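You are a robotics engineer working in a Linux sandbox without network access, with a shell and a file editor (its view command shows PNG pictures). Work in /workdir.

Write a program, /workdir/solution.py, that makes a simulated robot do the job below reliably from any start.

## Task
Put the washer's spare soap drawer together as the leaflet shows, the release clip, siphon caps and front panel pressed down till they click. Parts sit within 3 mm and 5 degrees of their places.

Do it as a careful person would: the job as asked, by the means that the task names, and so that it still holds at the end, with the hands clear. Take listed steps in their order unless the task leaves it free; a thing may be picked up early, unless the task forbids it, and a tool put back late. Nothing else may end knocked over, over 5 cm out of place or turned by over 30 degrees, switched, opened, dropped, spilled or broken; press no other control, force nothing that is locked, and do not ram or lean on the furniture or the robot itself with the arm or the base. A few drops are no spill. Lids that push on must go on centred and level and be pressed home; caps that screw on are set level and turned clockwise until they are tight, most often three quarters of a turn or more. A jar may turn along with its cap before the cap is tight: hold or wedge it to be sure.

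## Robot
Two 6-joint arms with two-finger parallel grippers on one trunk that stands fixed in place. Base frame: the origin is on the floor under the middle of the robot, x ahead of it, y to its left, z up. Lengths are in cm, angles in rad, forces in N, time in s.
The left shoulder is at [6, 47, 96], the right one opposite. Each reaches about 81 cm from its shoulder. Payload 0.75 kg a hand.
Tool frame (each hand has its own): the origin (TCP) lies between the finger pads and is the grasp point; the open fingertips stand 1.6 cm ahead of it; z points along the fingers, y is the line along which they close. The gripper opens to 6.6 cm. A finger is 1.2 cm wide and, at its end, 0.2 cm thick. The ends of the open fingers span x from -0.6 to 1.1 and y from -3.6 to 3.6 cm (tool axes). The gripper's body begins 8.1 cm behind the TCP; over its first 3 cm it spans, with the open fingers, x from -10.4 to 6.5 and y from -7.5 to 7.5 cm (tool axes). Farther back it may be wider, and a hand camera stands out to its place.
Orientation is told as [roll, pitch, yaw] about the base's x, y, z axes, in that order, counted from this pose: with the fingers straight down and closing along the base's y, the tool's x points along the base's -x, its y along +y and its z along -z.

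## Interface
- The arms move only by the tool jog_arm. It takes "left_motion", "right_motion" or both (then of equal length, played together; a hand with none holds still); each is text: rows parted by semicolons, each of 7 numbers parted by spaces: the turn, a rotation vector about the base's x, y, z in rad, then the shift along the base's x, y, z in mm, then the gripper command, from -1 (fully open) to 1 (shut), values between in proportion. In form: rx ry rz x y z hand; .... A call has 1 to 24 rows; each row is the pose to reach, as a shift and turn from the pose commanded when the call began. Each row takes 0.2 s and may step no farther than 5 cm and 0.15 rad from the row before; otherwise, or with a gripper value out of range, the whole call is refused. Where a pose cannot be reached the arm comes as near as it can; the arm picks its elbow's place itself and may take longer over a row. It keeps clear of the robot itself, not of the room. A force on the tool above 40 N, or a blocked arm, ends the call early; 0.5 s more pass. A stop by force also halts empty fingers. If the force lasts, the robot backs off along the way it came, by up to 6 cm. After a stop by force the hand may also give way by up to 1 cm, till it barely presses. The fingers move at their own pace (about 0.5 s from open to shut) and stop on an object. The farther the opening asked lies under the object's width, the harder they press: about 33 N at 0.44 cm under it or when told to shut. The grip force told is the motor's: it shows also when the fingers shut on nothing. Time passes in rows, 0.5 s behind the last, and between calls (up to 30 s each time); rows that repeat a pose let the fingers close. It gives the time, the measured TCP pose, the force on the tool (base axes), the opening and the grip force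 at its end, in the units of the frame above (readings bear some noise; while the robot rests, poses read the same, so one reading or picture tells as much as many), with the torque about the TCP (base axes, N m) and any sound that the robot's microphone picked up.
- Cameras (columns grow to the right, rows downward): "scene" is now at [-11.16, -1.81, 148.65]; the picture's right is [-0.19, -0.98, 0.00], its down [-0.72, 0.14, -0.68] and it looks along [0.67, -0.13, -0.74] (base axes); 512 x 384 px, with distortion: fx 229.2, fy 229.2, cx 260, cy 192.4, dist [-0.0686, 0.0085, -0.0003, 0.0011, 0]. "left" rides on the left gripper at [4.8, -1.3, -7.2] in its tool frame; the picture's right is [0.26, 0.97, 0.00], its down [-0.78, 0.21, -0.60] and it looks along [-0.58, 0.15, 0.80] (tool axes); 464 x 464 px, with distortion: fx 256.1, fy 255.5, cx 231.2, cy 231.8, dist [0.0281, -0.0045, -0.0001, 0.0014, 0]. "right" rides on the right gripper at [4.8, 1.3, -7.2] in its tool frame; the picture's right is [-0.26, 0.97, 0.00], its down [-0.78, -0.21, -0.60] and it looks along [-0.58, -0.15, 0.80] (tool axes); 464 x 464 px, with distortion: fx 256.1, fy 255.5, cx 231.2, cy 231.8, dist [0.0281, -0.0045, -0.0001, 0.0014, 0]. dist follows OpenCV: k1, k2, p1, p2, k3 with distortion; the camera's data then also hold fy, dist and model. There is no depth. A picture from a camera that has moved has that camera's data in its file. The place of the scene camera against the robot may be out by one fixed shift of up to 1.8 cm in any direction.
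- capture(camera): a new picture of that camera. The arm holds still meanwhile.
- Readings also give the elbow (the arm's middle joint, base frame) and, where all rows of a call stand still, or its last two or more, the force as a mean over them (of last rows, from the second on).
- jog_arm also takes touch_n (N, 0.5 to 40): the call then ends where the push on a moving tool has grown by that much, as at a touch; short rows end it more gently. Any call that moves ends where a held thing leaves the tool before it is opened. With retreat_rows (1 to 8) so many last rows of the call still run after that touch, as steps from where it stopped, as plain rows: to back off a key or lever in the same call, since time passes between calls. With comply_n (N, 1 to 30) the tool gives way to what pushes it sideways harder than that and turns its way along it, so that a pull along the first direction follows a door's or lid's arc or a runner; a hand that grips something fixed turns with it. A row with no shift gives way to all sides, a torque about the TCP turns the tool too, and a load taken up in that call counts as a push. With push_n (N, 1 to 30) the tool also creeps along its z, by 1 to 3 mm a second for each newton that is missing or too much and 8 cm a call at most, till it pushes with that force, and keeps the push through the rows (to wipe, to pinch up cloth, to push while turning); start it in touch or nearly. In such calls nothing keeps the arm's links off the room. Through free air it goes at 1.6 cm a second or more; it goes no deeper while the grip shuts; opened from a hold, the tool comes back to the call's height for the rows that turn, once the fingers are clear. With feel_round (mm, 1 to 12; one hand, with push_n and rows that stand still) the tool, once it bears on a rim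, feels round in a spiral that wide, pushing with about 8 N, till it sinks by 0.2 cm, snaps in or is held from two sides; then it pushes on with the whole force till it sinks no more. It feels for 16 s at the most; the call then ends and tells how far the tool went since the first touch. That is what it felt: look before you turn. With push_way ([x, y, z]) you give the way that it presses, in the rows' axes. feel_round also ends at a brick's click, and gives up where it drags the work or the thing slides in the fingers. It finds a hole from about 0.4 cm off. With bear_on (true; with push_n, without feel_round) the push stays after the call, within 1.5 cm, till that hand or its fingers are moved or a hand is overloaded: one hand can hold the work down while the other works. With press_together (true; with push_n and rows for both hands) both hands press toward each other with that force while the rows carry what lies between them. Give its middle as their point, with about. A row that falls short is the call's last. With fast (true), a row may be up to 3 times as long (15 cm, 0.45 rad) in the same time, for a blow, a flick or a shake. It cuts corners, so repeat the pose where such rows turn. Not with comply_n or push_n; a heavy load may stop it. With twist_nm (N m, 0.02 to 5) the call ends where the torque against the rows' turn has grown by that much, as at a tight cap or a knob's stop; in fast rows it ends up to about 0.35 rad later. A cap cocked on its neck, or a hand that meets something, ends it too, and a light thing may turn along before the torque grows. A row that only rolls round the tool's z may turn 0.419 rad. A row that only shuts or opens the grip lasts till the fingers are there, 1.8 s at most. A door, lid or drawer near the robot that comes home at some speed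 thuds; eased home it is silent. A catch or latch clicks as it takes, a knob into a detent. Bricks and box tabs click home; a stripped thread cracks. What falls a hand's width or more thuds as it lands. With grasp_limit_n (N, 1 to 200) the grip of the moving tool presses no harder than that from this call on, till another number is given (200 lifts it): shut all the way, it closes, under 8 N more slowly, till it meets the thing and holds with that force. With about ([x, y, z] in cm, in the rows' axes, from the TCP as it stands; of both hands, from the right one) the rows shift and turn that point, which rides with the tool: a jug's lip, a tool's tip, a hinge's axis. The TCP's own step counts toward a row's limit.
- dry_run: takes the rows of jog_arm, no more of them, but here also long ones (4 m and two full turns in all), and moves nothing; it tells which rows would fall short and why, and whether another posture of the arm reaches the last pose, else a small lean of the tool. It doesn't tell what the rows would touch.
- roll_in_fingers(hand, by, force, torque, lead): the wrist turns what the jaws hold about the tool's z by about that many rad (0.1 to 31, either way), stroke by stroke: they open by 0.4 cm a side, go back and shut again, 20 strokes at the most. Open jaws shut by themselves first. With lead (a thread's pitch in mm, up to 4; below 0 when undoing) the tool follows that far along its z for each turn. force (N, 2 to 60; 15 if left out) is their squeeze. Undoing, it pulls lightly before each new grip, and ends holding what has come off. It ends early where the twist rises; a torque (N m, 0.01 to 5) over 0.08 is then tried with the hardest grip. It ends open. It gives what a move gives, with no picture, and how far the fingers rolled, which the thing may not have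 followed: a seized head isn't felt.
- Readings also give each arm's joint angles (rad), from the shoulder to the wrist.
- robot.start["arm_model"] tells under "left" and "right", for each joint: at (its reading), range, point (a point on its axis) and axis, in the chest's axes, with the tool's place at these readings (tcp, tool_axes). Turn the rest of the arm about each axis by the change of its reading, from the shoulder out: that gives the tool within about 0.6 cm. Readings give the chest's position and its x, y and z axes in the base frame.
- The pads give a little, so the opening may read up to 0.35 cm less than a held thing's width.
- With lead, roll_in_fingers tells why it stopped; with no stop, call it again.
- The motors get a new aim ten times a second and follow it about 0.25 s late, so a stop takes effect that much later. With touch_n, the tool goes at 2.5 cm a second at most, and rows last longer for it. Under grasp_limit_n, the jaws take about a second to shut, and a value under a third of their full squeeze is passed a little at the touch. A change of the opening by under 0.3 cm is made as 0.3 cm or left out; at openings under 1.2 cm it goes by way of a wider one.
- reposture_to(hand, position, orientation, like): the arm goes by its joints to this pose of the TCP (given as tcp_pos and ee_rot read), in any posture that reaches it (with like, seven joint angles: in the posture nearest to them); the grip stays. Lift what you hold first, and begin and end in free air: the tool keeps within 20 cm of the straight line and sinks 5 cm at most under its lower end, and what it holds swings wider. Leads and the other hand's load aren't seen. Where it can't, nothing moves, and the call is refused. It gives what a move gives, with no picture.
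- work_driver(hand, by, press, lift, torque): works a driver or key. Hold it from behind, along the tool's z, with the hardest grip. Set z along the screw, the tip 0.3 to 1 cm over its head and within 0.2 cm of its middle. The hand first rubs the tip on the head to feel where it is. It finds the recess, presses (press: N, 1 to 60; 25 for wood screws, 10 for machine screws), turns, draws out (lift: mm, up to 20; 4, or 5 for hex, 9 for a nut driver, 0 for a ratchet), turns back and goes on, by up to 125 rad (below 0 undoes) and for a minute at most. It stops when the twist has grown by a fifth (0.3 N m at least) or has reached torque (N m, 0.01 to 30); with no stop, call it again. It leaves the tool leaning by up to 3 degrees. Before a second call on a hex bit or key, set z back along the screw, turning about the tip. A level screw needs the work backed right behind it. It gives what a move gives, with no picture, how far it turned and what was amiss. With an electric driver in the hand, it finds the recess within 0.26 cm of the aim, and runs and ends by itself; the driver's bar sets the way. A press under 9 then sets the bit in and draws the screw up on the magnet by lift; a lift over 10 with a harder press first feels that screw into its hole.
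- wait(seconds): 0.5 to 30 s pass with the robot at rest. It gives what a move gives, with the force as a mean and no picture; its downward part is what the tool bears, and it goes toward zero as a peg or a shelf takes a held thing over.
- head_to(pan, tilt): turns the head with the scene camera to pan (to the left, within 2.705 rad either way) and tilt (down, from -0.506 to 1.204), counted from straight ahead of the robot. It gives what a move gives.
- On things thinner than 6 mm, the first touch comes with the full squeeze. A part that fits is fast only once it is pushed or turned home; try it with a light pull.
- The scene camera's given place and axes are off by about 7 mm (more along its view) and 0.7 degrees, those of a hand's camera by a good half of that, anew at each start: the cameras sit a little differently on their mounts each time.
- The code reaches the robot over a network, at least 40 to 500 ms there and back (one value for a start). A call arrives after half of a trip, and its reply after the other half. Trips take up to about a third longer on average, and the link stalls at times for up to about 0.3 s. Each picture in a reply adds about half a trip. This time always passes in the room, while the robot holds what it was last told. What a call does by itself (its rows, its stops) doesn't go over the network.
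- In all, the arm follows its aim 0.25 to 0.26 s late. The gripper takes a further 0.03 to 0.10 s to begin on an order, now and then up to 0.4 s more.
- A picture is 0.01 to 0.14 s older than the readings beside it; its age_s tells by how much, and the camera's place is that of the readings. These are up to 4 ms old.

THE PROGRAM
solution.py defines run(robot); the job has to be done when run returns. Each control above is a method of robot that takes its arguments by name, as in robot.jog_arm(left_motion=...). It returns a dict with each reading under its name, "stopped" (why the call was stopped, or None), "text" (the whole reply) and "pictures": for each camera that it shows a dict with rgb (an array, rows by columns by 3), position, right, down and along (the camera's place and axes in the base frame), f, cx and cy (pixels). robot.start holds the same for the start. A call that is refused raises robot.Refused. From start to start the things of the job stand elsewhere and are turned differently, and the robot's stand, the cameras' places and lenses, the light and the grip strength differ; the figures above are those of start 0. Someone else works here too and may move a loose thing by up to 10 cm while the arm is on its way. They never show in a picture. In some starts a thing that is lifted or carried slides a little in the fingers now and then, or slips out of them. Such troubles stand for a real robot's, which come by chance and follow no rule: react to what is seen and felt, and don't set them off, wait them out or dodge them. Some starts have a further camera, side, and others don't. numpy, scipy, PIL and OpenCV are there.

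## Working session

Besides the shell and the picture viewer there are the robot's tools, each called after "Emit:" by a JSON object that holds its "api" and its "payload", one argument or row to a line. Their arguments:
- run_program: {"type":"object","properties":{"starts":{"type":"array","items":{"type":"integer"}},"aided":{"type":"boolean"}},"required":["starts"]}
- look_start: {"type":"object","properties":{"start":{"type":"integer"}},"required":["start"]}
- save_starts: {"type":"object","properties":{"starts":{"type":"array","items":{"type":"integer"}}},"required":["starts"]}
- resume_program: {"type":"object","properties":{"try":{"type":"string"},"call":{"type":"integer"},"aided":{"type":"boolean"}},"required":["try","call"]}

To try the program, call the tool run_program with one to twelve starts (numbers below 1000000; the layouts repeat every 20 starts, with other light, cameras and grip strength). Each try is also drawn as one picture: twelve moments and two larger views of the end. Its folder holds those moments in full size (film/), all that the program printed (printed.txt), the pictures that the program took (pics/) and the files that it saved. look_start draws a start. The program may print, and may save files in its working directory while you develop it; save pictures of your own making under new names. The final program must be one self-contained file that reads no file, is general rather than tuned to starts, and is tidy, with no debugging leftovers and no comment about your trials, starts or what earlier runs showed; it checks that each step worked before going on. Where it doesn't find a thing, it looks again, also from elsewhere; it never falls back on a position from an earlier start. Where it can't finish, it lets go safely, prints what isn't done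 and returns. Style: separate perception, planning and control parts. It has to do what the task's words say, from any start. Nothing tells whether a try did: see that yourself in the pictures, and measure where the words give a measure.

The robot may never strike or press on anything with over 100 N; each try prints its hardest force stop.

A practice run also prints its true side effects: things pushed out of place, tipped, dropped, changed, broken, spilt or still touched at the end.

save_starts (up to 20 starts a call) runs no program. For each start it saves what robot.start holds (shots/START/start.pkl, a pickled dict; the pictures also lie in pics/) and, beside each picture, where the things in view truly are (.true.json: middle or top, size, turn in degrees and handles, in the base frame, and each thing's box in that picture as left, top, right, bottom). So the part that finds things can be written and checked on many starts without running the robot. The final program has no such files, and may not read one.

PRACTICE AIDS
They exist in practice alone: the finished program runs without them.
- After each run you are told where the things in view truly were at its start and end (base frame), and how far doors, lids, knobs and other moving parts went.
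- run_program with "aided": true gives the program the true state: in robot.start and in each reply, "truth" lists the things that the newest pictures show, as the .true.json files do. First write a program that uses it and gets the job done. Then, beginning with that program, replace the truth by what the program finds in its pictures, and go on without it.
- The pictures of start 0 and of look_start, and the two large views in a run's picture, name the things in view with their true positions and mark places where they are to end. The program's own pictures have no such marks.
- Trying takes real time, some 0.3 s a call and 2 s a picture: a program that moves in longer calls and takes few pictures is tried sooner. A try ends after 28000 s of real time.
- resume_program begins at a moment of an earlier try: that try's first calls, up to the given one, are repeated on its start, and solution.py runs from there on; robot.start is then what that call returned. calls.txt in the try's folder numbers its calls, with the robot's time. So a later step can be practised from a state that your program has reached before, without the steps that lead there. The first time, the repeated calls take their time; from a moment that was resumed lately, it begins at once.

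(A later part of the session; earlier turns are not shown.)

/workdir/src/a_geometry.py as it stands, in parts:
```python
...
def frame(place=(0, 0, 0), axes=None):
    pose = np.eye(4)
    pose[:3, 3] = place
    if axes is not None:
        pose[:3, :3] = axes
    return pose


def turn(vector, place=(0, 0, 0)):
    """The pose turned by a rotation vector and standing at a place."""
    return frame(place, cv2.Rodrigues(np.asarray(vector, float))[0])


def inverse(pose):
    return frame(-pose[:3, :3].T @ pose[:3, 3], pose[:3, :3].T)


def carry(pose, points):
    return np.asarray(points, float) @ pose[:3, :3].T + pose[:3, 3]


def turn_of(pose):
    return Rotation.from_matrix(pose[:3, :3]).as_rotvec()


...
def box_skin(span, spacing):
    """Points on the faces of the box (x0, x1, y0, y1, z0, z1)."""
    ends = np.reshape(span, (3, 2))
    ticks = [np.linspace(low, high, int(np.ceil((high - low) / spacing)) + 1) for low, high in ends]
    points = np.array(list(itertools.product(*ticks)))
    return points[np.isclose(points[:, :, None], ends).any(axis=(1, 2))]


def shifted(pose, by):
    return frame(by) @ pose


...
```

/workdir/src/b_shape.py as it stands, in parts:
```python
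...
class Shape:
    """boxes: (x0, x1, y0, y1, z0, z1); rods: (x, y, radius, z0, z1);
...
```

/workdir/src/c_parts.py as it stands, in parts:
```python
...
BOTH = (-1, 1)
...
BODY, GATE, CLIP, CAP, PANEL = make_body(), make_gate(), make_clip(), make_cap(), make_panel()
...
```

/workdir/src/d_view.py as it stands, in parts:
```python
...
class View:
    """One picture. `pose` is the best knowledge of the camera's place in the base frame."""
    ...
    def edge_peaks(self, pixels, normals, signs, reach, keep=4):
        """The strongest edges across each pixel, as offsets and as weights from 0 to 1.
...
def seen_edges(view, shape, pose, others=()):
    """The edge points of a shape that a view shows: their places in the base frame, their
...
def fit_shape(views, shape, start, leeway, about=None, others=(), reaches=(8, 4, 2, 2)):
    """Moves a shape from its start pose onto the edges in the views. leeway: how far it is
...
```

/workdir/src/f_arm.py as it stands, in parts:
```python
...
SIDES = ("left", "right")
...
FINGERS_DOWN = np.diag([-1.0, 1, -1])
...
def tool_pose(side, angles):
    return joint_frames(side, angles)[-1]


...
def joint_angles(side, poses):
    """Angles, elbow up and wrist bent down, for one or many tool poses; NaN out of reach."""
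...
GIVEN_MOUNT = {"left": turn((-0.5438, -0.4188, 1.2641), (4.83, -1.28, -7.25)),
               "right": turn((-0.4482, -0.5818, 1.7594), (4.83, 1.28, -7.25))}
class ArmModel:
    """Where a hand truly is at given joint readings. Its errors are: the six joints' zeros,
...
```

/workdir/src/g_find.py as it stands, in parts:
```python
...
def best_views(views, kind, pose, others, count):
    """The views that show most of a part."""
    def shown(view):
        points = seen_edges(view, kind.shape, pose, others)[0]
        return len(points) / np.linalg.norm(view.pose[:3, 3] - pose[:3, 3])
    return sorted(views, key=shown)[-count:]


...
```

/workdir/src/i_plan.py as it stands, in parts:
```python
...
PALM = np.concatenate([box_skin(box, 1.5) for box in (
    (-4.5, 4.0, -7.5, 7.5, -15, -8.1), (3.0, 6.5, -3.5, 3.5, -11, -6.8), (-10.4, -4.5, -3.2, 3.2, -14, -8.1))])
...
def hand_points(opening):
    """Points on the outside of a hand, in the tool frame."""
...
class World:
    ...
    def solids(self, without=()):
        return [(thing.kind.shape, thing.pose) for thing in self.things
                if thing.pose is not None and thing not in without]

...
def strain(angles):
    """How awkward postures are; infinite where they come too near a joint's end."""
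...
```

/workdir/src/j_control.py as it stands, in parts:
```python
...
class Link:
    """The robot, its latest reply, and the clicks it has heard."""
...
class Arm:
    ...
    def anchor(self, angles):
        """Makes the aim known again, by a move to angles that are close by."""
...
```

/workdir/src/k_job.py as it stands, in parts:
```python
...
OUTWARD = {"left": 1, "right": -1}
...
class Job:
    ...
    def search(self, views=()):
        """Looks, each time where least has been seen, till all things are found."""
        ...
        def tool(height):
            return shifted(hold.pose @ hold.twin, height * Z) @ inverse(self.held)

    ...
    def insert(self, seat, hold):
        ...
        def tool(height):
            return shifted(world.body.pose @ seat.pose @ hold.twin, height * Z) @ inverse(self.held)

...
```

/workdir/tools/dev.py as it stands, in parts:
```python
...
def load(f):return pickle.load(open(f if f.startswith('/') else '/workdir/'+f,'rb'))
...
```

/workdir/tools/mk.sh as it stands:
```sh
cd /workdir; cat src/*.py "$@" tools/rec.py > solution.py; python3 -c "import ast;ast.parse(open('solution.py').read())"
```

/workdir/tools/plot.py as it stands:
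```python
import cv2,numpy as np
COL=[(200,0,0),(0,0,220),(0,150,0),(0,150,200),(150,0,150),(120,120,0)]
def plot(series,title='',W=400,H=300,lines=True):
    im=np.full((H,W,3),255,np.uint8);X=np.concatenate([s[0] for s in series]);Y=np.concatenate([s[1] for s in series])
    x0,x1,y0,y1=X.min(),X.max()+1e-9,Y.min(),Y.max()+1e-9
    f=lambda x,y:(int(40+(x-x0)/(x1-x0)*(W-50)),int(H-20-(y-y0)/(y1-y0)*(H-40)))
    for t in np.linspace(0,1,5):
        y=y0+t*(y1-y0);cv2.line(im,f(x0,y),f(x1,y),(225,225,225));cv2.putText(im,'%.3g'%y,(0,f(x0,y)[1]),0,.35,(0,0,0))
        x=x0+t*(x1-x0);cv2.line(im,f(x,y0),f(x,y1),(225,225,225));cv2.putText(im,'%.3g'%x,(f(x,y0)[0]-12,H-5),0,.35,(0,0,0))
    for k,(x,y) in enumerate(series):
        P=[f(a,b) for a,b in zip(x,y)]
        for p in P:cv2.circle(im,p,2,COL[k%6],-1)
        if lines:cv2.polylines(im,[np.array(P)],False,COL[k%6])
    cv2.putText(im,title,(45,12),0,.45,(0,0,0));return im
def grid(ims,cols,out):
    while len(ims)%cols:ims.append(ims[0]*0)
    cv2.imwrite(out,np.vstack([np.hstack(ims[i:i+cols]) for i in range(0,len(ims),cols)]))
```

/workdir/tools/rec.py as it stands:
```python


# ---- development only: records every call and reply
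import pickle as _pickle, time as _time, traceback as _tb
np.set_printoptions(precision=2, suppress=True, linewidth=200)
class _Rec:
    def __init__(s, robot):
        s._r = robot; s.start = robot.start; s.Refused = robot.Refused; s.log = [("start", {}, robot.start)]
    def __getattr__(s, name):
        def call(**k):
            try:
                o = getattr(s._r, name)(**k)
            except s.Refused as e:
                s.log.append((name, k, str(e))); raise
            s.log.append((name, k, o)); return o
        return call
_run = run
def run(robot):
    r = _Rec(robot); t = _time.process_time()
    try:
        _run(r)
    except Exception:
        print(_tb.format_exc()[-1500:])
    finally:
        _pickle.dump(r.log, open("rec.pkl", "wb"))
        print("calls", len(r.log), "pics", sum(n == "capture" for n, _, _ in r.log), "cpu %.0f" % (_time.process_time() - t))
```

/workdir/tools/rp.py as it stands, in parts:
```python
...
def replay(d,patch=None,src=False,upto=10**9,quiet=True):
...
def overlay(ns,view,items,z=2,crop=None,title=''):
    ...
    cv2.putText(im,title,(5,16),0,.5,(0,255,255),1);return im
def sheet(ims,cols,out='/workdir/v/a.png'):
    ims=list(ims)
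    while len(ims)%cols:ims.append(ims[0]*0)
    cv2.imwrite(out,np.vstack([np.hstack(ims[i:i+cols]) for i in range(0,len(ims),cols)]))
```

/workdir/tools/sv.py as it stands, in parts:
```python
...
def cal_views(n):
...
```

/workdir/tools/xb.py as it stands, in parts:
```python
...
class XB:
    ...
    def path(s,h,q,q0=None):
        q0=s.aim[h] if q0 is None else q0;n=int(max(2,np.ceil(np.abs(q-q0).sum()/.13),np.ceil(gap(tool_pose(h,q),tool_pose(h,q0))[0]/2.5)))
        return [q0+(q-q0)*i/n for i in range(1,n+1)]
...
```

Emit:
{"api": "run_program", "payload": {
  "starts": [3],
  "aided": true
}}

```text
start 3: the program ran to its end; ended at 842 s after 453 calls; force stops 0; side effects: none; picture: runs/015_start3/film.png
truly, at the start (base frame, cm): soap drawer body middle [49.1, 7.1, 76.4], turned -87.0 degrees; softener insert middle [42.0, 25.6, 75.9], turned 54.0 degrees; bleach insert middle [31.1, 18.1, 75.9], turned -136.0 degrees; liquid detergent gate middle [58.6, 27.3, 76.8], turned 79.0 degrees; siphon cap middle [53.4, -4.7, 76.4], turned 18.0 degrees; siphon cap middle [46.4, -16.9, 76.4], turned -20.0 degrees; release clip middle [62.2, -16.2, 75.1], turned -43.0 degrees; drawer front panel middle [31.9, 1.9, 77.6], turned -113.0 degrees; almond nougat box middle [35.0, 35.0, 75.3], turned -88.0 degrees; saffron tin middle [49.5, 35.5, 75.2], turned -95.0 degrees; olive soap box middle [34.0, 43.8, 75.7], turned -88.0 degrees; sewing kit tin middle [48.0, 44.0, 75.2], turned -92.0 degrees; soap drawer leaflet middle [77.5, 5.7, 87.3], turned -90.0 degrees
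truly, at the end (base frame, cm): soap drawer body middle [41.9, 14.6, 76.4], turned -88.0 degrees; softener insert middle [37.1, 13.1, 76.9], turned -88.0 degrees; bleach insert middle [36.1, 8.4, 76.9], turned -88.0 degrees; liquid detergent gate middle [45.1, 19.4, 77.2], turned 92.0 degrees; siphon cap middle [39.5, 13.2, 78.0], turned 25.0 degrees; siphon cap middle [37.3, 8.4, 78.0], turned 117.0 degrees; release clip middle [26.3, 7.4, 75.1], turned -88.0 degrees; drawer front panel middle [31.0, 14.3, 77.8], turned -88.0 degrees; olive soap box middle [34.0, 43.8, 75.7], turned -88.0 degrees; almond nougat box middle [35.0, 35.0, 75.3], turned -88.0 degrees; brown parcel carton right bottom flap middle [32.0, 59.0, 74.5], turned to -0.0 degrees (shut 90.0, open 0.0); sewing kit tin middle [48.0, 44.0, 75.2], turned -92.0 degrees; saffron tin middle [49.5, 35.5, 75.2], turned -95.0 degrees; brown parcel carton back bottom flap middle [31.6, 62.5, 75.2], turned to 0.0 degrees (shut 90.0, open 0.0); brown parcel carton back wall middle [41.0, 62.5, 75.2], turned to 178.0 degrees (shut 90.0, open 0.0)
truly, parts that move: brown parcel carton right bottom flap turns from 90 (shut) to 0 (open) degrees: -0 at the start, -0 to -0 on the way, -0 at the end; brown parcel carton back wall turns from 90 (shut) to 0 (open) degrees: 178 at the start, 178 to 178 on the way, 178 at the end; brown parcel carton back top flap turns from 90 (shut) to 0 (open) degrees: 0 at the start, 0 to 0 on the way, 0 at the end; brown parcel carton back bottom flap turns from 90 (shut) to 0 (open) degrees: 0 at the start, 0 to 0 on the way, 0 at the end; brown parcel carton right top flap turns from 90 (shut) to 0 (open) degrees: -0 at the start, -0 to -0 on the way, -0 at the end; brown parcel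 carton right wall turns from 90 (shut) to 0 (open) degrees: 2 at the start, 2 to 2 on the way, 2 at the end
ch's siphon cap 0.4 [('right', 20, 1.8, 0.0), ('right', 20, 1.8, 0.0)]
  seen 0.05 0.003
  miss [-0.17 -0.1  -0.01] opening 1.64 1.8
  held change [-0.03  0.01  0.01] [ 0.16  0.96 -0.02]
  body change [-0.59 -0.72 -0.02] miss [0.65 1.33 6.38]
  held change [ 0.02  0.03 -0.04] [ 0.21 -0.32  0.  ]
  body change [-0.01  0.04  0.04] miss [ 0.04 -0.06  3.01]
    [ 0.04 -0.02  2.56] 0.05 [-0.7 -1.5  3. ]
    [0.08 0.06 2.17] 0.16 [0.9 2.  3.9]
    [ 0.01 -0.01  1.58] 0.07 [1.8 1.6 3.8]
    [ 0.   -0.02  1.1 ] 0.09 [1.1 2.2 4.4]
    [0.03 0.04 0.5 ] 0 [0.4 1.7 3.7]
    [-0.02 -0.04  0.11] 0.11 [1.3 1.7 3.4]
    [-0.01 -0.    0.09] 0.21 [0.7 1.4 5.2]
    [0.03 0.02 0.08] 0.32 [0.8 0.5 5.4]
    [0.06 0.07 0.08] 0.44 [-0.2 -2.8  6.5]
    [0.13 0.13 0.06] 0.54 [2.8 2.3 8.5]
  lower [0.13 0.13 0.06] [2.8 2.3 8.5]
  push 8 [0.07 0.01 0.07] [-1.7 -3.1  7.2] 0
  push 14 [-0.08 -0.1   0.05] [-2.8 -2.9 10.9] 0
  push 20 [-0.19 -0.22  0.03] [ 1.8  1.2 17. ] 0
  push 26 [-0.32 -0.4   0.03] [ 2.4  2.4 22.1] 0
  push 32 [-0.55 -0.63 -0.08] [-0.7 -2.6 27.1] 0
  push 38 [-0.74 -0.84 -0.16] [ 4.8  5.  32. ] 0
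  tracked True
  seating (array([-0.03,  0.03,  0.15]), array([1.15, 0.33, 0.  ]))
front panel 0.0 [('left', 1, 1.2, 0.0), ('left', 0, 1.2, 0.0)]
  seen 0.02 0.009
  miss [-0.09  0.07  0.02] opening 1.33 1.2
  held change [-0.06  0.03 -0.08] [0.05 0.67 0.2 ]
  body change [ 0.03  0.03 -0.01] miss [ 0.25  0.08 11.15]
  held change [-0.01 -0.01 -0.02] [-0.08  0.04  0.02]
  body change [ 0.   -0.01  0.03] miss [0.02 0.02 5.31]
    [-0.07  0.12  4.76] 0 [ 0.7 -1.2  2.8]
    [-0.06  0.13  4.28] 0.02 [ 1.9 -1.2  2.5]
    [-0.06  0.12  3.78] 0.02 [ 1.2 -0.7  3. ]
    [-0.02  0.09  3.24] 0 [ 0.6 -0.9  1.6]
    [0.01 0.04 2.74] 0.0 [ 1.  -1.5  1.9]
    [-0.09  0.11  2.26] 0.02 [ 2.4 -0.7  2.4]
    [-0.1   0.34  1.59] 0 [-1.4  3.2  3. ]
    [-0.07  0.27  1.17] 0.08 [-0.3  1.1  3.3]
    [-0.05  0.22  0.59] 0.0 [-1.3  1.9  2. ]
    [-0.02  0.12  0.2 ] 0.1 [ 0.3 -0.4  3.5]
    [-0.01  0.14  0.13] 0.23 [-1.1  1.5  5.1]
    [0.   0.13 0.1 ] 0.32 [-3.5  5.5  5.5]
    [0.06 0.06 0.06] 0.41 [-6.8 10.2  9.7]
  lower [0.06 0.06 0.06] [-6.8 10.2  9.7]
  push 8 [-0.87  1.48  1.15] [ 0.9 -0.2 -8.8] 0
  push 14 [-1.74  2.87  2.28] [-0.4  0.3 -6. ] 0
  push 20 [-2.73  4.41  2.99] [-0.5 -2.1 -6.2] 0
  push 26 [-3.55  5.7   3.83] [-2.2  1.2 -3.9] 0
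  push 32 [-4.37  6.94  4.58] [-2.6  2.9 -3.2] 0
  push 38 [-5.07  8.08  5.25] [-4.6  4.7 -1.1] 0
  tracked False
  seating False
calls 454 pics 76 cpu 46
```

```bash
cd /workdir; cat runs/015_start3/printed.txt | grep -v '^    ' | sed -n 9,75p | cut -c1-150; python3 - <<'E'
import pickle,re
R=pickle.load(open('/workdir/runs/015_start3/rec.pkl','rb'))
ks=set()
for i,(n,k,o) in enumerate(R):
    if isinstance(o,dict):
        new=set(o)-ks
        if new and i:print(i,n,{k:o[k] for k in new})
        ks|=set(o)
        for l in o['text'].split('\n'):
            if re.search('sound|hear|click|thud|micro',l):print(i,l)
E
```

```text
  push 5 [ 0.1  -0.03  0.08] [ 9.2 -5.6 10.9] 0
  tracked True
  seating (array([0.04, 0.06, 0.06]), array([0.27, 0.07, 0.21]))
release clip 4.1 [('right', 20, 2.4, 0.0), ('right', 20, 2.4, 0.0), ('left', 30, 2.4, 0.0), ('left', 30, 2.4, 0.0)]
  seen 0.03 0.014
  miss [0.11 0.04 0.03] opening 2.31 2.4
  held change [-0.04 -0.    0.04] [0.22 0.63 0.37]
  down [0.01 0.18 1.58] [-1.5 -5.1  7.4]
release clip 1.0 [('left', 30, 2.4, 0.0), ('left', 30, 2.4, 0.0)]
  seen 0.11 0.051
  miss [0.   0.05 3.37] opening 0.0 2.4
the release clip is not in the fingers
release clip 1.0 [('left', 30, 2.4, 0.0), ('left', 30, 2.4, 0.0)]
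  seen 0.04 0.007
  miss [0.08 0.18 3.36] opening 0.0 2.4
the release clip is not in the fingers
release clip 1.0 [('left', 30, 2.4, 0.0), ('left', 30, 2.4, 0.0)]
  seen 0.03 0.007
  miss [0.03 0.1  3.39] opening 0.0 2.4
the release clip is not in the fingers
release clip 1.0 [('left', 30, 2.4, 0.0), ('left', 30, 2.4, 0.0)]
  seen 0.01 0.005
  miss [-0.08  0.06  3.46] opening 0.0 2.4
the release clip is not in the fingers
release clip 1.0 [('left', 30, 2.4, 0.0), ('left', 30, 2.4, 0.0)]
  seen 0.02 0.008
  miss [-0.03  0.18  3.41] opening 0.0 2.4
the release clip is not in the fingers
softener insert 0.2 [('left', 1, 4.3, 0.0), ('left', 0, 4.3, 0.25)]
  seen 0.01 0.007
  miss [-0.34  0.15 -0.09] opening 4.16 4.3
  held change [-0.02  0.    0.01] [-0.01  0.33 -0.03]
  body change [-0.01  0.01 -0.02] miss [ 0.24  0.31 10.22]
  held change [ 0.   -0.   -0.01] [-0.02 -0.03 -0.  ]
  body change [ 0.01 -0.02  0.02] miss [-0.01  0.13  4.29]
  held change [-0.  0.  0.] [ 0.03  0.03 -0.  ]
  body change [0.   0.01 0.01] miss [-0.04  0.12  4.3 ]
  held change [0. 0. 0.] [ 0.02 -0.06 -0.02]
  body change [-0.02 -0.02  0.01] miss [-0.01 -0.04  4.4 ]
  lower [-0.07  0.05 -0.04] [ 1.  -0.2  3.4]
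  tracked True
  seating (array([ 0.08, -0.16,  0.5 ]), array([-2.11, -0.52,  0.2 ]))
bleach insert 1.2 [('left', 10, 4.3, 0.0), ('left', 10, 4.3, 1.5)]
  seen 0.04 0.01
  miss [-0.25  0.34  0.03] opening 4.17 4.3
  held change [-0.03  0.12 -0.06] [1.02 0.55 0.16]
  body change [-0.04  0.05 -0.07] miss [ 0.43  0.35 10.27]
  held change [-0.    0.01 -0.02] [0.06 0.07 0.15]
  body change [ 0.01 -0.01 -0.01] miss [-0.05  0.09  4.56]
  held change [ 0.  0. -0.] [ 0.02 -0.01  0.03]
  body change [ 0.01 -0.01  0.03] miss [ 0.05 -0.03  4.44]
  lower [-0.1   0.08  0.04] [ 2.1 -2.9  2.7]
  tracked True
  seating (array([-0.04,  0.07, -0.  ]), array([ 0.35, -0.12, -0.1 ]))
softener's siphon cap 0.9 [('right', 30, 1.8, 0.0), ('right', 30, 1.8, 0.0)]
  seen 0.04 0.004
  miss [-0.12 -0.05 -0.14] opening 1.64 1.8
  held change [ 0.01  0.03 -0.02] [-0.03 -0.23  0.01]
  body change [ 0.01 -0.03  0.05] miss [-0.09  0.3   6.04]
  held change [-0.03 -0.01 -0.01] [-0.28  0.47 -0.02]
  body change [-0.01  0.02  0.01] miss [-0.08  0.05  3.28]
  held change [-0.01 -0.   -0.  ] [-0.09  0.22 -0.03]
  body change [ 0.03 -0.04 -0.03] miss [-0.03  0.06  3.3 ]
  lower [0.16 0.28 0.07] [5.4 6.7 9. ]
  push 8 [0.01 0.09 0.1 ] [-5.1 -7.8  7.1] 0
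  push 14 [-0.1  -0.1   0.06] [-1.8 -3.  11.7] 0
  push 20 [-0.18 -0.21 -0.02] [ 2.6  3.9 17.9] 0
2 jog_arm {"right joints allow a turn about the tool's z of": [2.618, -3.491]}
4 jog_arm {"left joints allow a turn about the tool's z of": [3.665, -2.269]}
5 capture {'taken': ''}
52 jog_arm {'right_mean force': [2.19, 0.59, -0.03], 'left_mean force': [3.78, -0.57, 3.66]}
100 jog_arm {'right hand out of reach, approached as far as the arm can': "row 2 (row 2: the arm would meet the robot's body; short by 0.4 cm and 0.0 rad)"}
110 jog_arm {'left hand out of reach, approached as far as the arm can': "row 2 (row 2: the arm would meet the robot's body; short by 0.5 cm and 0.0 rad)"}
347 jog_arm {'heard': 'snap'}
347 heard: snap
393 heard: snap
449 heard: thud
```

View /workdir/runs/015_start3/film.png

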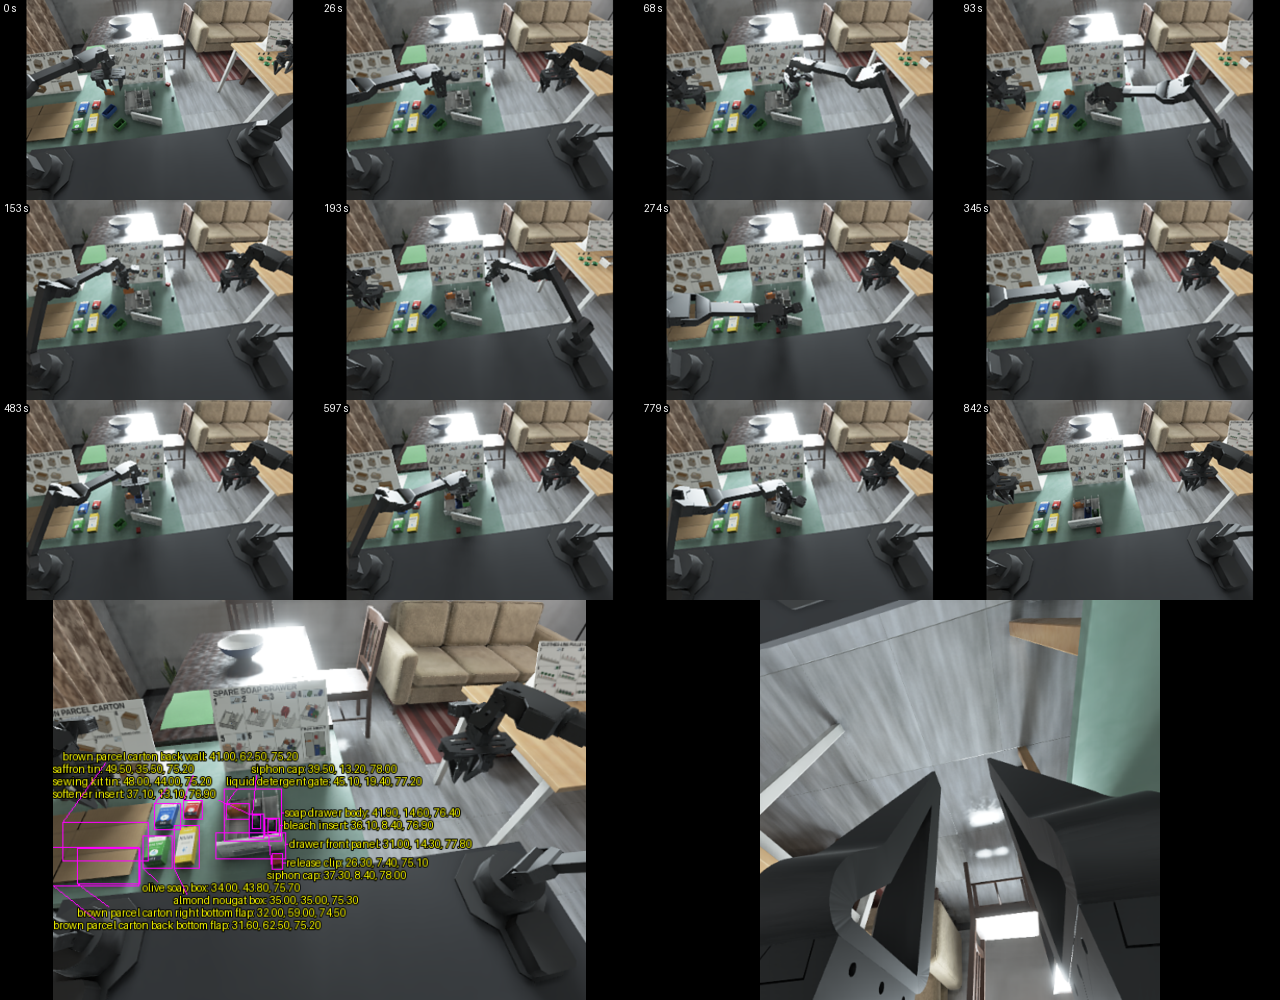

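```bash
cd /workdir; python3 - <<'E'
import pickle,re
R=pickle.load(open('/workdir/runs/015_start3/rec.pkl','rb'))
for i in list(range(342,352))+list(range(388,396))+[448,449]:
    n,k,o=R[i]
    if n=='jog_arm':
        h=list(k)[0].split('_')[0];print(i,o[h+'_tcp_pos'],o[h+'_ft_force'],o.get('heard'),len(list(k.values())[0].split(';')))
E
cat > tools/x5.py <<'E'


def run(robot):
    link=Link(robot);rng=np.random.default_rng(0);out=[]
    arms={h:Arm(link,h,ArmModel(h,GIVEN_MOUNT[h])) for h in SIDES}
    park=lambda h:joint_angles(h,frame((26,38*OUTWARD[h],103),FINGERS_DOWN))
    for h in SIDES:arms[h].anchor(park(h))
    for h in SIDES:
        a=arms[h];O=tool_pose(h,a.aim);n=0
        while n<110:
            if n<80:
                az=rng.uniform(-3.2,3.2)
                T=turn(np.array([np.cos(az),np.sin(az),0])*rng.uniform(0,1.1),(rng.uniform(22,38),rng.uniform(-25,30)*OUTWARD[h],75))@turn(Z*rng.uniform(-3.2,3.2))@frame(axes=FINGERS_DOWN)
                q=joint_angles(h,T);q1=joint_angles(h,shifted(T,22*Z))
                if not np.isfinite(strain(q)+strain(q1)):continue
                P=carry(T,hand_points(6.6));w=carry(T,[0,0,-20])
                if min(P[:,0].min(),w[0]-4)>25:continue
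                poses=[tool_pose(h,v) for v in np.linspace(a.aim,q1,7)[1:]]+[shifted(T,z*Z) for z in np.arange(18,-1,-3)]
            else:
                q1=np.array([-.6*OUTWARD[h],0,1.2,rng.uniform(-.5,.5),1.0,rng.uniform(-3,3)]);q=q1.copy();T=None
                poses=[tool_pose(h,v) for v in np.linspace(a.aim,q1,7)[1:]]+[tool_pose(h,np.r_[q1[:4],p,q1[5]]) for p in np.arange(1.3,2.31,.1)]
            m='; '.join(' '.join('%.4f'%v for v in(*turn_of(p@inverse(O)),*(10*(p-O)[:3,3]),-1)) for p in poses);n+=1
            try:o=robot.dry_run(**{h+'_motion':m});out.append((h,T,q,poses,o['text']))
            except robot.Refused as e:out.append((h,T,q,poses,'REF '+str(e)))
    _pickle.dump(out,open('dry.pkl','wb'))
E
sh tools/mk.sh tools/x5.py
```

```text
342 [45.8, 6.05, 80.41] [0.6, -0.3, 5.8] None 2
343 [45.84, 6.06, 80.41] [0.4, 1.0, 6.4] None 2
344 [45.87, 6.09, 80.37] [5.4, 6.7, 9.0] None 2
345 [45.76, 5.96, 80.41] [-5.1, -7.8, 7.1] None 3
346 [45.68, 5.83, 80.39] [-1.8, -3.0, 11.7] None 3
347 [45.62, 5.76, 80.31] [2.6, 3.9, 17.9] snap 3
348 [45.51, 5.62, 80.32] [-0.8, -0.8, 23.5] None 3
349 [45.41, 5.51, 80.31] [-1.9, -3.0, 28.7] None 3
350 [45.27, 5.34, 80.23] [7.3, 9.8, 32.4] None 3
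388 [43.13, 0.91, 80.67] [2.8, 2.3, 8.5] None 2
389 [43.09, 0.83, 80.69] [-1.7, -3.1, 7.2] None 3
390 [42.98, 0.75, 80.67] [-2.8, -2.9, 10.9] None 3
391 [42.89, 0.67, 80.66] [1.8, 1.2, 17.0] None 3
392 [42.79, 0.53, 80.66] [2.4, 2.4, 22.1] None 3
393 [42.61, 0.34, 80.56] [-0.7, -2.6, 27.1] snap 3
394 [42.46, 0.18, 80.49] [4.8, 5.0, 32.0] None 3
448 [32.34, 12.72, 88.68] [1.6, -2.4, -8.5] None 3
449 [32.43, 12.73, 89.1] [-0.2, 0.4, -5.2] thud 1
```

Emit:
{"api": "run_program", "payload": {
  "starts": [8],
  "aided": true
}}

```text
start 8: the program ran to its end; ended at 34 s after 222 calls; force stops 0; side effects: none; picture: runs/016_start8/film.png
truly, at the start (base frame, cm): soap drawer body middle [57.0, 1.9, 76.4], turned -99.0 degrees; softener insert middle [53.9, 20.6, 75.9], turned -75.0 degrees; bleach insert middle [44.9, -18.6, 75.9], turned -166.0 degrees; liquid detergent gate middle [32.5, 14.4, 76.8], turned 88.0 degrees; siphon cap middle [55.0, -13.9, 76.4], turned 0.0 degrees; siphon cap middle [57.9, -20.1, 76.4], turned -33.0 degrees; release clip middle [60.0, -15.2, 75.1], turned 142.0 degrees; drawer front panel middle [39.4, -0.5, 75.2], turned 89.0 degrees; almond nougat box middle [40.0, 30.0, 75.3], turned -88.0 degrees; saffron tin middle [54.5, 30.5, 75.2], turned -95.0 degrees; olive soap box middle [39.0, 38.8, 75.7], turned -88.0 degrees
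truly, at the end (base frame, cm): soap drawer body middle [57.0, 1.9, 76.4], turned -99.0 degrees; softener insert middle [53.9, 20.6, 75.9], turned -75.0 degrees; bleach insert middle [44.9, -18.6, 75.9], turned -166.0 degrees; liquid detergent gate middle [32.5, 14.4, 76.8], turned 88.0 degrees; siphon cap middle [55.0, -13.9, 76.4], turned 0.0 degrees; siphon cap middle [57.9, -20.1, 76.4], turned -33.0 degrees; release clip middle [60.0, -15.2, 75.1], turned 142.0 degrees; drawer front panel middle [39.4, -0.5, 75.2], turned 89.0 degrees; olive soap box middle [39.0, 38.8, 75.7], turned -88.0 degrees; almond nougat box middle [40.0, 30.0, 75.3], turned -88.0 degrees; brown parcel carton right bottom flap middle [37.0, 54.0, 74.5], turned to -0.0 degrees (shut 90.0, open 0.0); brown parcel carton back bottom flap middle [36.6, 57.5, 75.2], turned to 0.0 degrees (shut 90.0, open 0.0); brown parcel carton right wall middle [46.0, 54.0, 74.5], turned to 2.0 degrees (shut 90.0, open 0.0); sewing kit tin middle [53.0, 39.0, 75.2], turned -92.0 degrees; brown parcel carton back wall middle [46.0, 57.5, 75.2], turned to 178.0 degrees (shut 90.0, open 0.0); saffron tin middle [54.5, 30.5, 75.2], turned -95.0 degrees
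truly, parts that move: brown parcel carton right bottom flap turns from 90 (shut) to 0 (open) degrees: -0 at the start, -0 to -0 on the way, -0 at the end; brown parcel carton back bottom flap turns from 90 (shut) to 0 (open) degrees: 0 at the start, 0 to 0 on the way, 0 at the end; brown parcel carton right wall turns from 90 (shut) to 0 (open) degrees: 2 at the start, 2 to 2 on the way, 2 at the end; brown parcel carton back wall turns from 90 (shut) to 0 (open) degrees: 178 at the start, 178 to 178 on the way, 178 at the end
calls 223 pics 0 cpu 1
```

```bash
cd /workdir; python3 - <<'E'
import pickle,re
D=pickle.load(open('/workdir/runs/016_start8/dry.pkl','rb'))
seen=set()
for h,T,q,P,t in D:
    k=re.sub(r'[-\d.]+','',t)[:60]
    if k not in seen:seen.add(k);print(h,T is None,t[:520].replace('\n',' | '),'\n')
E
```

```text
left False left hand would fall short: row 13 (row 13: the arm would meet the robot's body; short by 3.2 cm and 0.0 rad; no clear posture reaches the last pose from here; it does with the tool turned by [-0.14, 0.07, -0.209] rad about the base axes) 

left False every row is in reach 

left False left hand would fall short: row 11, 12, 13 (row 11: the arm would meet the robot's body; short by 0.5 cm and 0.0 rad; no clear posture reaches the last pose from here; it does with the tool turned by [-0.157, 0.489, 0.07] rad about the base axes) 

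left False left hand would fall short: row 10, 11, 12, 13 (row 10: joint 6 at its end (1 is at the shoulder); short by 3.0 cm and 0.0 rad; another posture of the arm reaches the last pose) 

left False left hand would fall short: row 5, 6, 7, 8, 9, 10, 11, 12, 13 (row 5: joint 6 at its end (1 is at the shoulder); short by 1.7 cm and 0.925 rad; no clear posture reaches the last pose from here; it does with the tool turned by [-0.122, 0.035, -0.227] rad about the base axes) 

left False left hand would fall short: row 6, 7, 8, 9, 10, 11, 12, 13 (row 6: joint 6 at its end (1 is at the shoulder); short by 0.7 cm and 0.471 rad; another posture of the arm reaches the last pose) 

left False left hand would fall short: row 12, 13 (row 12: the arm would meet the robot's body; short by 0.6 cm and 0.0 rad; no clear posture reaches the last pose from here; it does with the tool turned by [-0.209, 0.07, -0.14] rad about the base axes) 

left False left hand would fall short: row 6, 7, 8, 9, 10, 11, 12, 13 (row 6: the arm is stretched; short by 5.4 cm and 3.543 rad; another posture of the arm reaches the last pose) 

left False left hand would fall short: row 10, 11, 12, 13 (row 10: the arm would meet the robot's body; short by 0.9 cm and 0.0 rad; no clear posture reaches the last pose from here) 

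left True left hand would fall short: row 17 (row 17: joint 5 at its end (1 is at the shoulder); short by 2.0 cm and 0.105 rad; no clear posture reaches the last pose from here; it does with the tool turned by [0.07, -0.244, -0.035] rad about the base axes) 

left True left hand would fall short: row 6, 14, 17 (row 6: the arm is stretched; short by 4.2 cm and 4.276 rad; no clear posture reaches the last pose from here; it does with the tool turned by [0.0, -0.244, -0.087] rad about the base axes) 

right False right hand would fall short: row 10, 11, 12, 13 (row 10: the arm would meet the robot's body; short by 1.4 cm and 0.0 rad; no clear posture reaches the last pose from here) 

right False right hand would fall short: row 12, 13 (row 12: the arm would meet the robot's body; short by 3.0 cm and 0.0 rad; no clear posture reaches the last pose from here; it does with the tool turned by [-0.209, 0.471, -0.035] rad about the base axes) 

right False right hand would fall short: row 13 (row 13: the arm would meet the robot's body; short by 1.5 cm and 0.0 rad; no clear posture reaches the last pose from here; it does with the tool turned by [0.035, 0.262, -0.017] rad about the base axes) 

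right False right hand would fall short: row 11, 12, 13 (row 11: the arm would meet the robot's body; short by 3.2 cm and 0.0 rad; no clear posture reaches the last pose from here) 

right False right hand would fall short: row 5, 6, 7, 8, 9, 10, 11, 12, 13 (row 5: joint 6 at its end (1 is at the shoulder); short by 0.6 cm and 0.698 rad; no clear posture reaches the last pose from here) 

right False right hand would fall short: row 6, 7, 8, 9, 10, 11, 12, 13 (row 6: joint 6 at its end (1 is at the shoulder); short by 1.8 cm and 0.995 rad; no clear posture reaches the last pose from here; it does with the tool turned by [0.105, 0.227, 0.052] rad about the base axes) 

right False right hand would fall short: row 6, 7, 8, 9, 10 (row 6: joint 6 at its end (1 is at the shoulder); short by 0.2 cm and 0.419 rad; another posture of the arm reaches the last pose) 

right False right hand would fall short: row 9, 10, 11, 12, 13 (row 9: the arm would meet the robot's body; short by 1.1 cm and 0.0 rad; no clear posture reaches the last pose from here) 

right True right hand would fall short: row 6, 17 (row 6: the arm is stretched; short by 4.0 cm and 3.962 rad; no clear posture reaches the last pose from here; it does with the tool turned by [0.227, -0.105, -0.07] rad about the base axes) 

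right True right hand would fall short: row 17 (row 17: joint 5 at its end (1 is at the shoulder); short by 2.0 cm and 0.105 rad; no clear posture reaches the last pose from here; it does with the tool turned by [0.227, -0.14, -0.017] rad about the base axes) 
```

```bash
cd /workdir; cat > /tmp/t6.py <<'E'
exec(open('/workdir/tools/dev.py').read())
import re
D=load('runs/016_start8/dry.pkl');S=[]
for h,T,q,P,t in D:
    if T is None:
        m=re.search(r'\(row (\d+): ([^;]*)',t)
        if m and int(m[1])>6:print('%.1f:%.1f%s'%(q[5],1.3+.1*(int(m[1])-7),'' if 'joint 5' in m[2] else '*'),end=' ')
        continue
    if 'every row' in t:S+=[(h,P[-1],1)]
    else:
        m=re.search(r"\(row (\d+): the arm would meet the robot's body; short by ([\d.]+)",t)
        if m and int(m[1])>6:
            r=int(m[1])-1;S+=[(h,P[r-1],1),(h,P[r],0)]
print(len(S))
ok=np.array([s[2] for s in S])
for name,pts in(('hand',hand_points(6.6)),('nobig',np.concatenate([hand_points(6.6)[len(PALM):],box_skin((-4.5,4,-7.5,7.5,-15,-8.1),1.5),box_skin((3,6.5,-3.5,3.5,-11,-6.8),1.5)])),('wrist',np.concatenate([hand_points(6.6),box_skin((-3,3,-3,3,-23,-15),1.5)]))):
    W=[carry(T,pts) for h,T,_ in S];best=[]
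    for X0 in np.arange(16,26,.5):
        for Z0 in np.arange(78,96,1.):
            d=np.array([np.min(np.maximum(w[:,0]-X0,w[:,2]-Z0)) for w in W])
            best.append((((d>0)!=ok).sum(),X0,Z0,d[ok==0].max(),(d[ok==1]<d[ok==0].max()).sum()))
    print(name,[np.array(b) for b in sorted(best)[:2]],[np.array(b) for b in sorted(best,key=lambda b:b[4])[:3]])
E
python3 /tmp/t6.py
```

```text
0.4:2.3 2.1:2.3 1.6:2.3 0.5:2.3 -2.2:2.3 -0.2:2.3 -3.0:2.3 -0.8:2.3 -1.0:2.3 0.4:2.3 -0.2:2.3 -1.6:2.3 -2.7:2.3 -2.5:2.3 -2.3:2.3 -1.6:2.3 -2.8:2.3 -1.5:2.3 0.8:2.3 -0.7:2.3 -0.7:2.3 -1.6:2.3 -0.7:2.3 -2.9:2.3 1.8:2.3 0.4:2.3 0.3:2.3 -1.8:2.3 0.1:2.3 0.3:2.3 -1.0:2.3 -0.3:2.3 -0.4:2.3 -1.9:2.3 2.9:2.3 -1.0:2.3 -0.1:2.3 1.1:2.3 2.2:2.3 -0.6:2.3 2.0:2.3 1.3:2.3 -0.4:2.3 1.3:2.3 0.4:2.3 2.2:2.3 2.1:2.3 3.0:2.3 0.1:2.3 -0.2:2.3 0.7:2.3 1.0:2.3 -0.2:2.3 -1.9:2.3 -2.2:2.3 178
hand [array([15.  , 17.  , 83.  ,  2.13, 68.  ]), array([16.  , 17.5 , 83.  ,  1.63, 67.  ])] [array([36.  , 16.5 , 80.  ,  2.71, 50.  ]), array([25.  , 17.5 , 81.  ,  1.71, 50.  ]), array([24.  , 18.5 , 82.  ,  0.71, 50.  ])]
nobig [array([20.  , 17.  , 83.  ,  4.92, 96.  ]), array([21.  , 17.5 , 83.  ,  4.45, 97.  ])] [array([29.  , 16.5 , 85.  ,  4.86, 87.  ]), array([44.  , 17.5 , 86.  ,  3.86, 87.  ]), array([59.  , 18.5 , 87.  ,  2.86, 87.  ])]
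wrist [array([14. , 17. , 83. ,  0.4, 18. ]), array([15. , 17.5, 83. ,  0.4, 27. ])] [array([29. , 16. , 82. ,  1.4, 18. ]), array([14. , 17. , 83. ,  0.4, 18. ]), array([36. , 18. , 84. , -0.6, 18. ])]
```

```bash
cd /workdir; cat > /tmp/r1.py <<'E'
import sys;sys.path.insert(0,'/workdir/tools');from rp import *
L=[]
def patch(ns):
    E=ns['Eyes'];t=E.track_held
    def th(s,part,view,held,on_table=False):
        r=t(s,part,view,held,on_table)
        if r is not None:L.append((part.name,part.kind,view,view.tool@r,on_table,s.world.solids([part])))
        return r
    E.track_held=th
ns=replay('015_start3',patch);ims=[];ims2=[]
for name in('detergent gate','release clip','softener insert','siphon cap'):
    l=[x for x in L if x[0]==name]
    for x in(l[0],l[-1]):ims.append(cv2.resize(overlay(ns,x[2],[(x[1].shape,x[3])],2,(270 if 'ins' in name else 200,)),(375,375),interpolation=cv2.INTER_AREA))
l=[x for x in L if 'panel' in x[0]]
sheet(ims,4);a=cv2.imread('/workdir/v/a.png')
b=np.hstack([overlay(ns,x[2],[(x[1].shape,x[3])],750/464) for x in(l[0],l[-1])])
cv2.imwrite('/workdir/v/a.png',np.vstack([a,b[100:650]]))
E
python3 /tmp/r1.py
```

```text
(no output)
```

View /workdir/v/a.png

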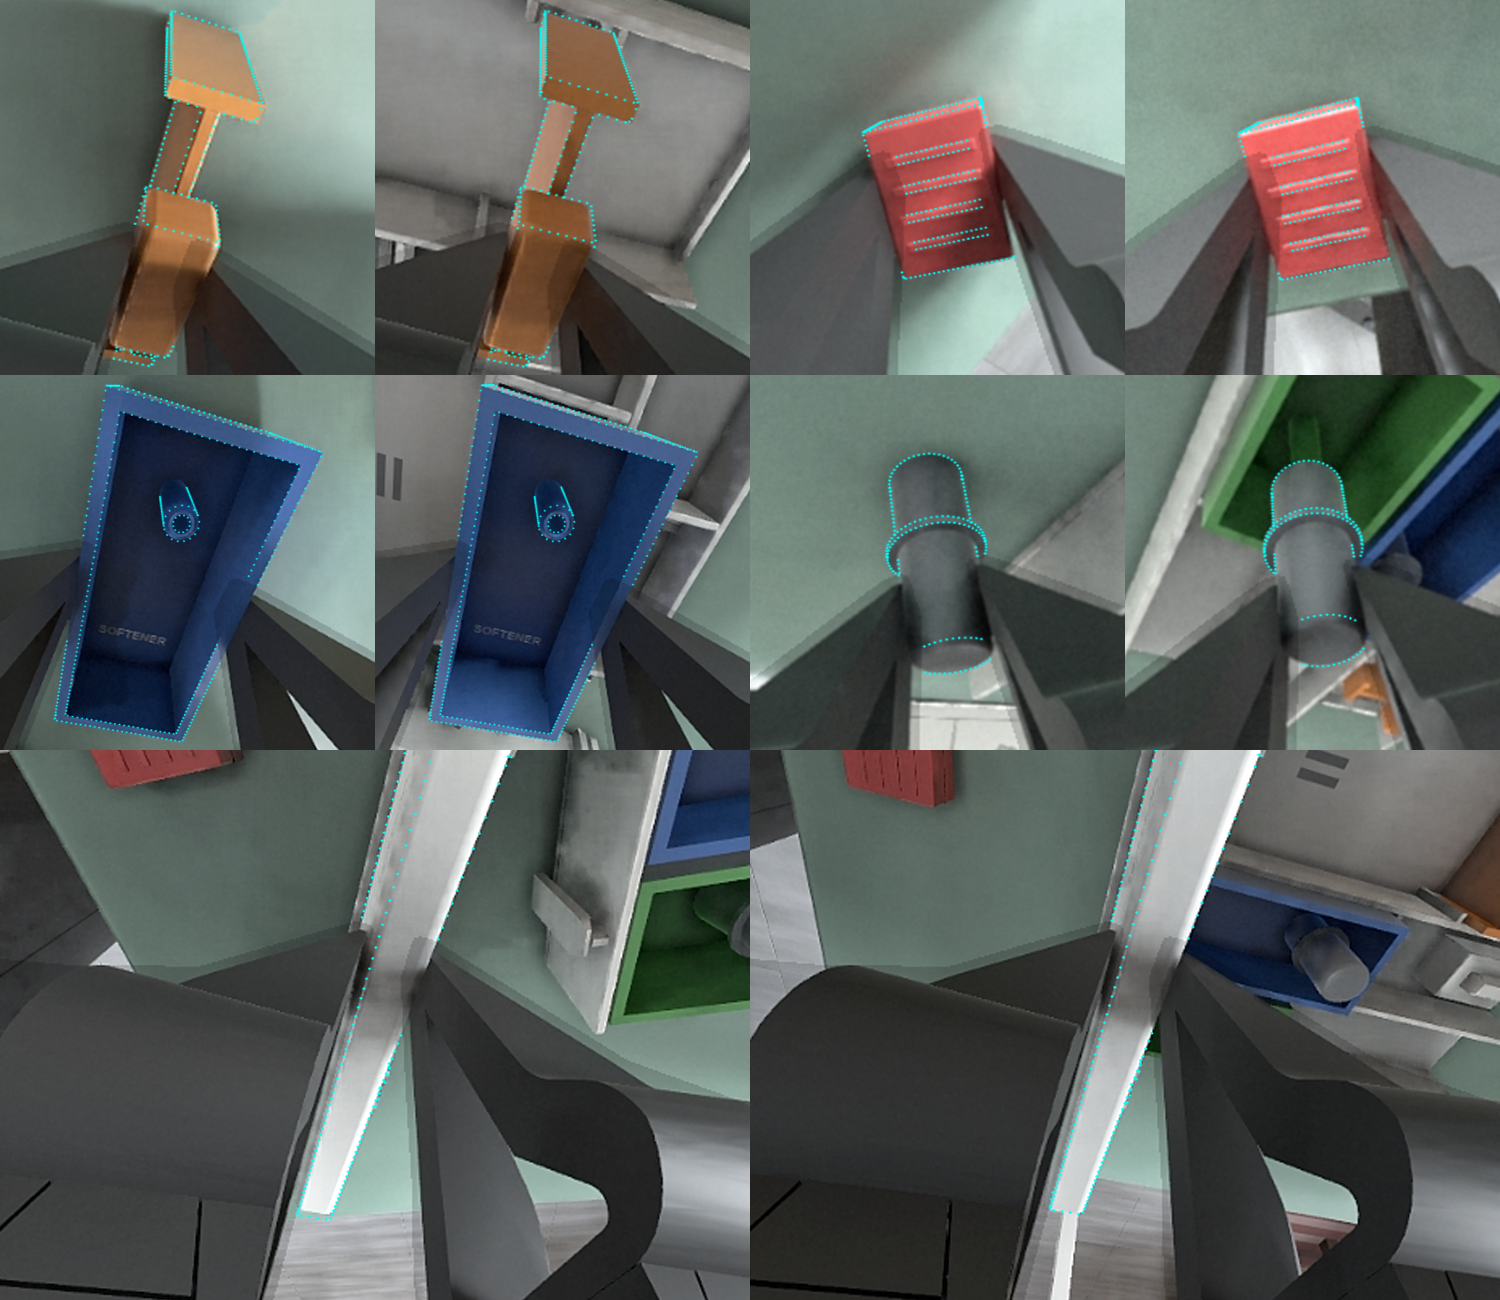

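```bash
cd /workdir; cat > /tmp/r2.py <<'E'
import sys;sys.path.insert(0,'/workdir/tools');from rp import *
L=[];A=[]
def patch(ns):
    E=ns['Eyes'];t=E.look
    def lk(s,arm):
        v=t(s,arm);A.append(v)
        if s.world.parts[6].pose is not None and not s.world.parts[6].seat and ns['job'].load is None:L.append((v,s.world.parts[6].pose,s.world.solids([s.world.parts[6]])))
        return v
    E.look=lk
ns=replay('015_start3',patch)
P=L[-1][1];V=A[:12]+[l[0] for l in L[-2:]]
for v in V+A:v.slopes=[s.astype(np.float16) for s in v.slopes]
pickle.dump(([v.__dict__ for v in V],P,[v.__dict__ for v in A if v.opening<3][::3]),open('/tmp/pan.pkl','wb'))
E
python3 /tmp/r2.py; cat > /tmp/t7.py <<'E'
exec(open('/workdir/tools/sv.py').read())
def mk(d):
    v=View.__new__(View);v.__dict__=d;v.slopes=[s.astype(np.float32) for s in v.slopes];return v
D,P,N=load('/tmp/pan.pkl');SETS=[([mk(d) for d in D],P)]
for n in(0,8,15,18,19,6):
    V,w,M=cal_views(n);SETS.append((best_views(V,PANEL,w.parts[6].pose,[],5),w.parts[6].pose))
def make(p):
    f,b,L,H,hx,h0,h1,hy,c0,c1,ct,cb,cy=p
    boxes=[(-L,L,f,b,0,H),(-hx,hx,hy,f,h0,h1)]
    for x,side in itertools.product((-5.5,5.5),BOTH):
        boxes+=[(x+side*c0,x+side*c1,cy-.27,cy,cb,ct),(x+side*(c1-.28),x+side*c1,b,cy-.27,cb,ct)]
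    return Shape(boxes)
p=np.array([-.85,.5,9.45,7.15,5,1.0,2.6,-1.2,.23,.97,4.6,.1,1.2]);names='f b L H hx h0 h1 hy c0 c1 ct cb cy'.split()
def score(sh,poses):
    s=0
    for (V,_),T in zip(SETS,poses):
        for v in V:
            pts,px,nr,sg,rt=seen_edges(v,sh,T)
            if len(px):o,w=v.edge_peaks(px,nr,sg,2);s+=((w*np.exp(-.5*(o/.8)**2)).max(1)-.3).sum()
    return s
poses=[T for _,T in SETS]
for it in range(2):
    sh=make(p);poses=[fit_shape(V,sh,T,[.03,.01,.05,.3,.3,.1],reaches=(5,3,2)).pose for (V,_),T in zip(SETS,poses)]
    for i in range(len(p)):
        ds=np.arange(-3,4)*(.3 if names[i] in('hx','h0','h1') and not it else .05)
        sc=[score(make(p+d*np.eye(len(p))[i]),poses) for d in ds];p[i]+=ds[np.argmax(sc)]
        if it:print(names[i],round(p[i],2),np.round(np.array(sc)-max(sc)))
sh=make(p)
print([np.degrees(np.arccos(T[2,2])) for T in poses])
ims=[overlay(v,[(sh,poses[0])],1.6,(310,)) for v in SETS[0][0][-2:]]+[overlay(SETS[k][0][-j],[(sh,poses[k])],1.6,(310,)) for k,j in((1,1),(1,2),(2,1),(6,1))]
cv2.imwrite('v/a.png',np.vstack([np.hstack(ims[:3]),np.hstack(ims[3:])]))
E
python3 /tmp/t7.py
```

```text
f -0.85 [-859. -577. -184.    0.  -63. -205. -369.]
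b 0.5 [ -817.  -453.   -76.     0.  -447. -1094. -1634.]
L 9.45 [-737. -462. -124.    0. -157. -505. -823.]
H 7.15 [ -884.  -456.   -68.     0.  -364.  -851. -1323.]
hx 5.65 [-7. -4. -4. -4.  0. -2. -2.]
h0 1.7 [-34. -24. -21. -20. -20.   0.  -4.]
h1 3.25 [-24. -12.  -8.  -3.   0.  -6. -17.]
hy -1.2 [-374. -290. -111.    0.  -49. -164. -173.]
c0 0.23 [-1366.  -823.  -257.     0.  -262.  -743. -1156.]
c1 0.97 [-959. -580. -159.    0. -236. -651. -969.]
ct 4.55 [-162. -124.    0.   -1.  -36.  -75. -123.]
cb 0.0 [ -47.  -11.    0.   -2. -141. -168. -187.]
cy 1.2 [-1151.  -721.  -266.     0.   -50.  -366.  -729.]
[np.float64(0.12957973447085447), np.float64(0.35111122954079443), np.float64(95.16986259855447), np.float64(93.91212192913088), np.float64(97.08824856113476), np.float64(95.60500470543305), np.float64(0.1953431032906257)]
```

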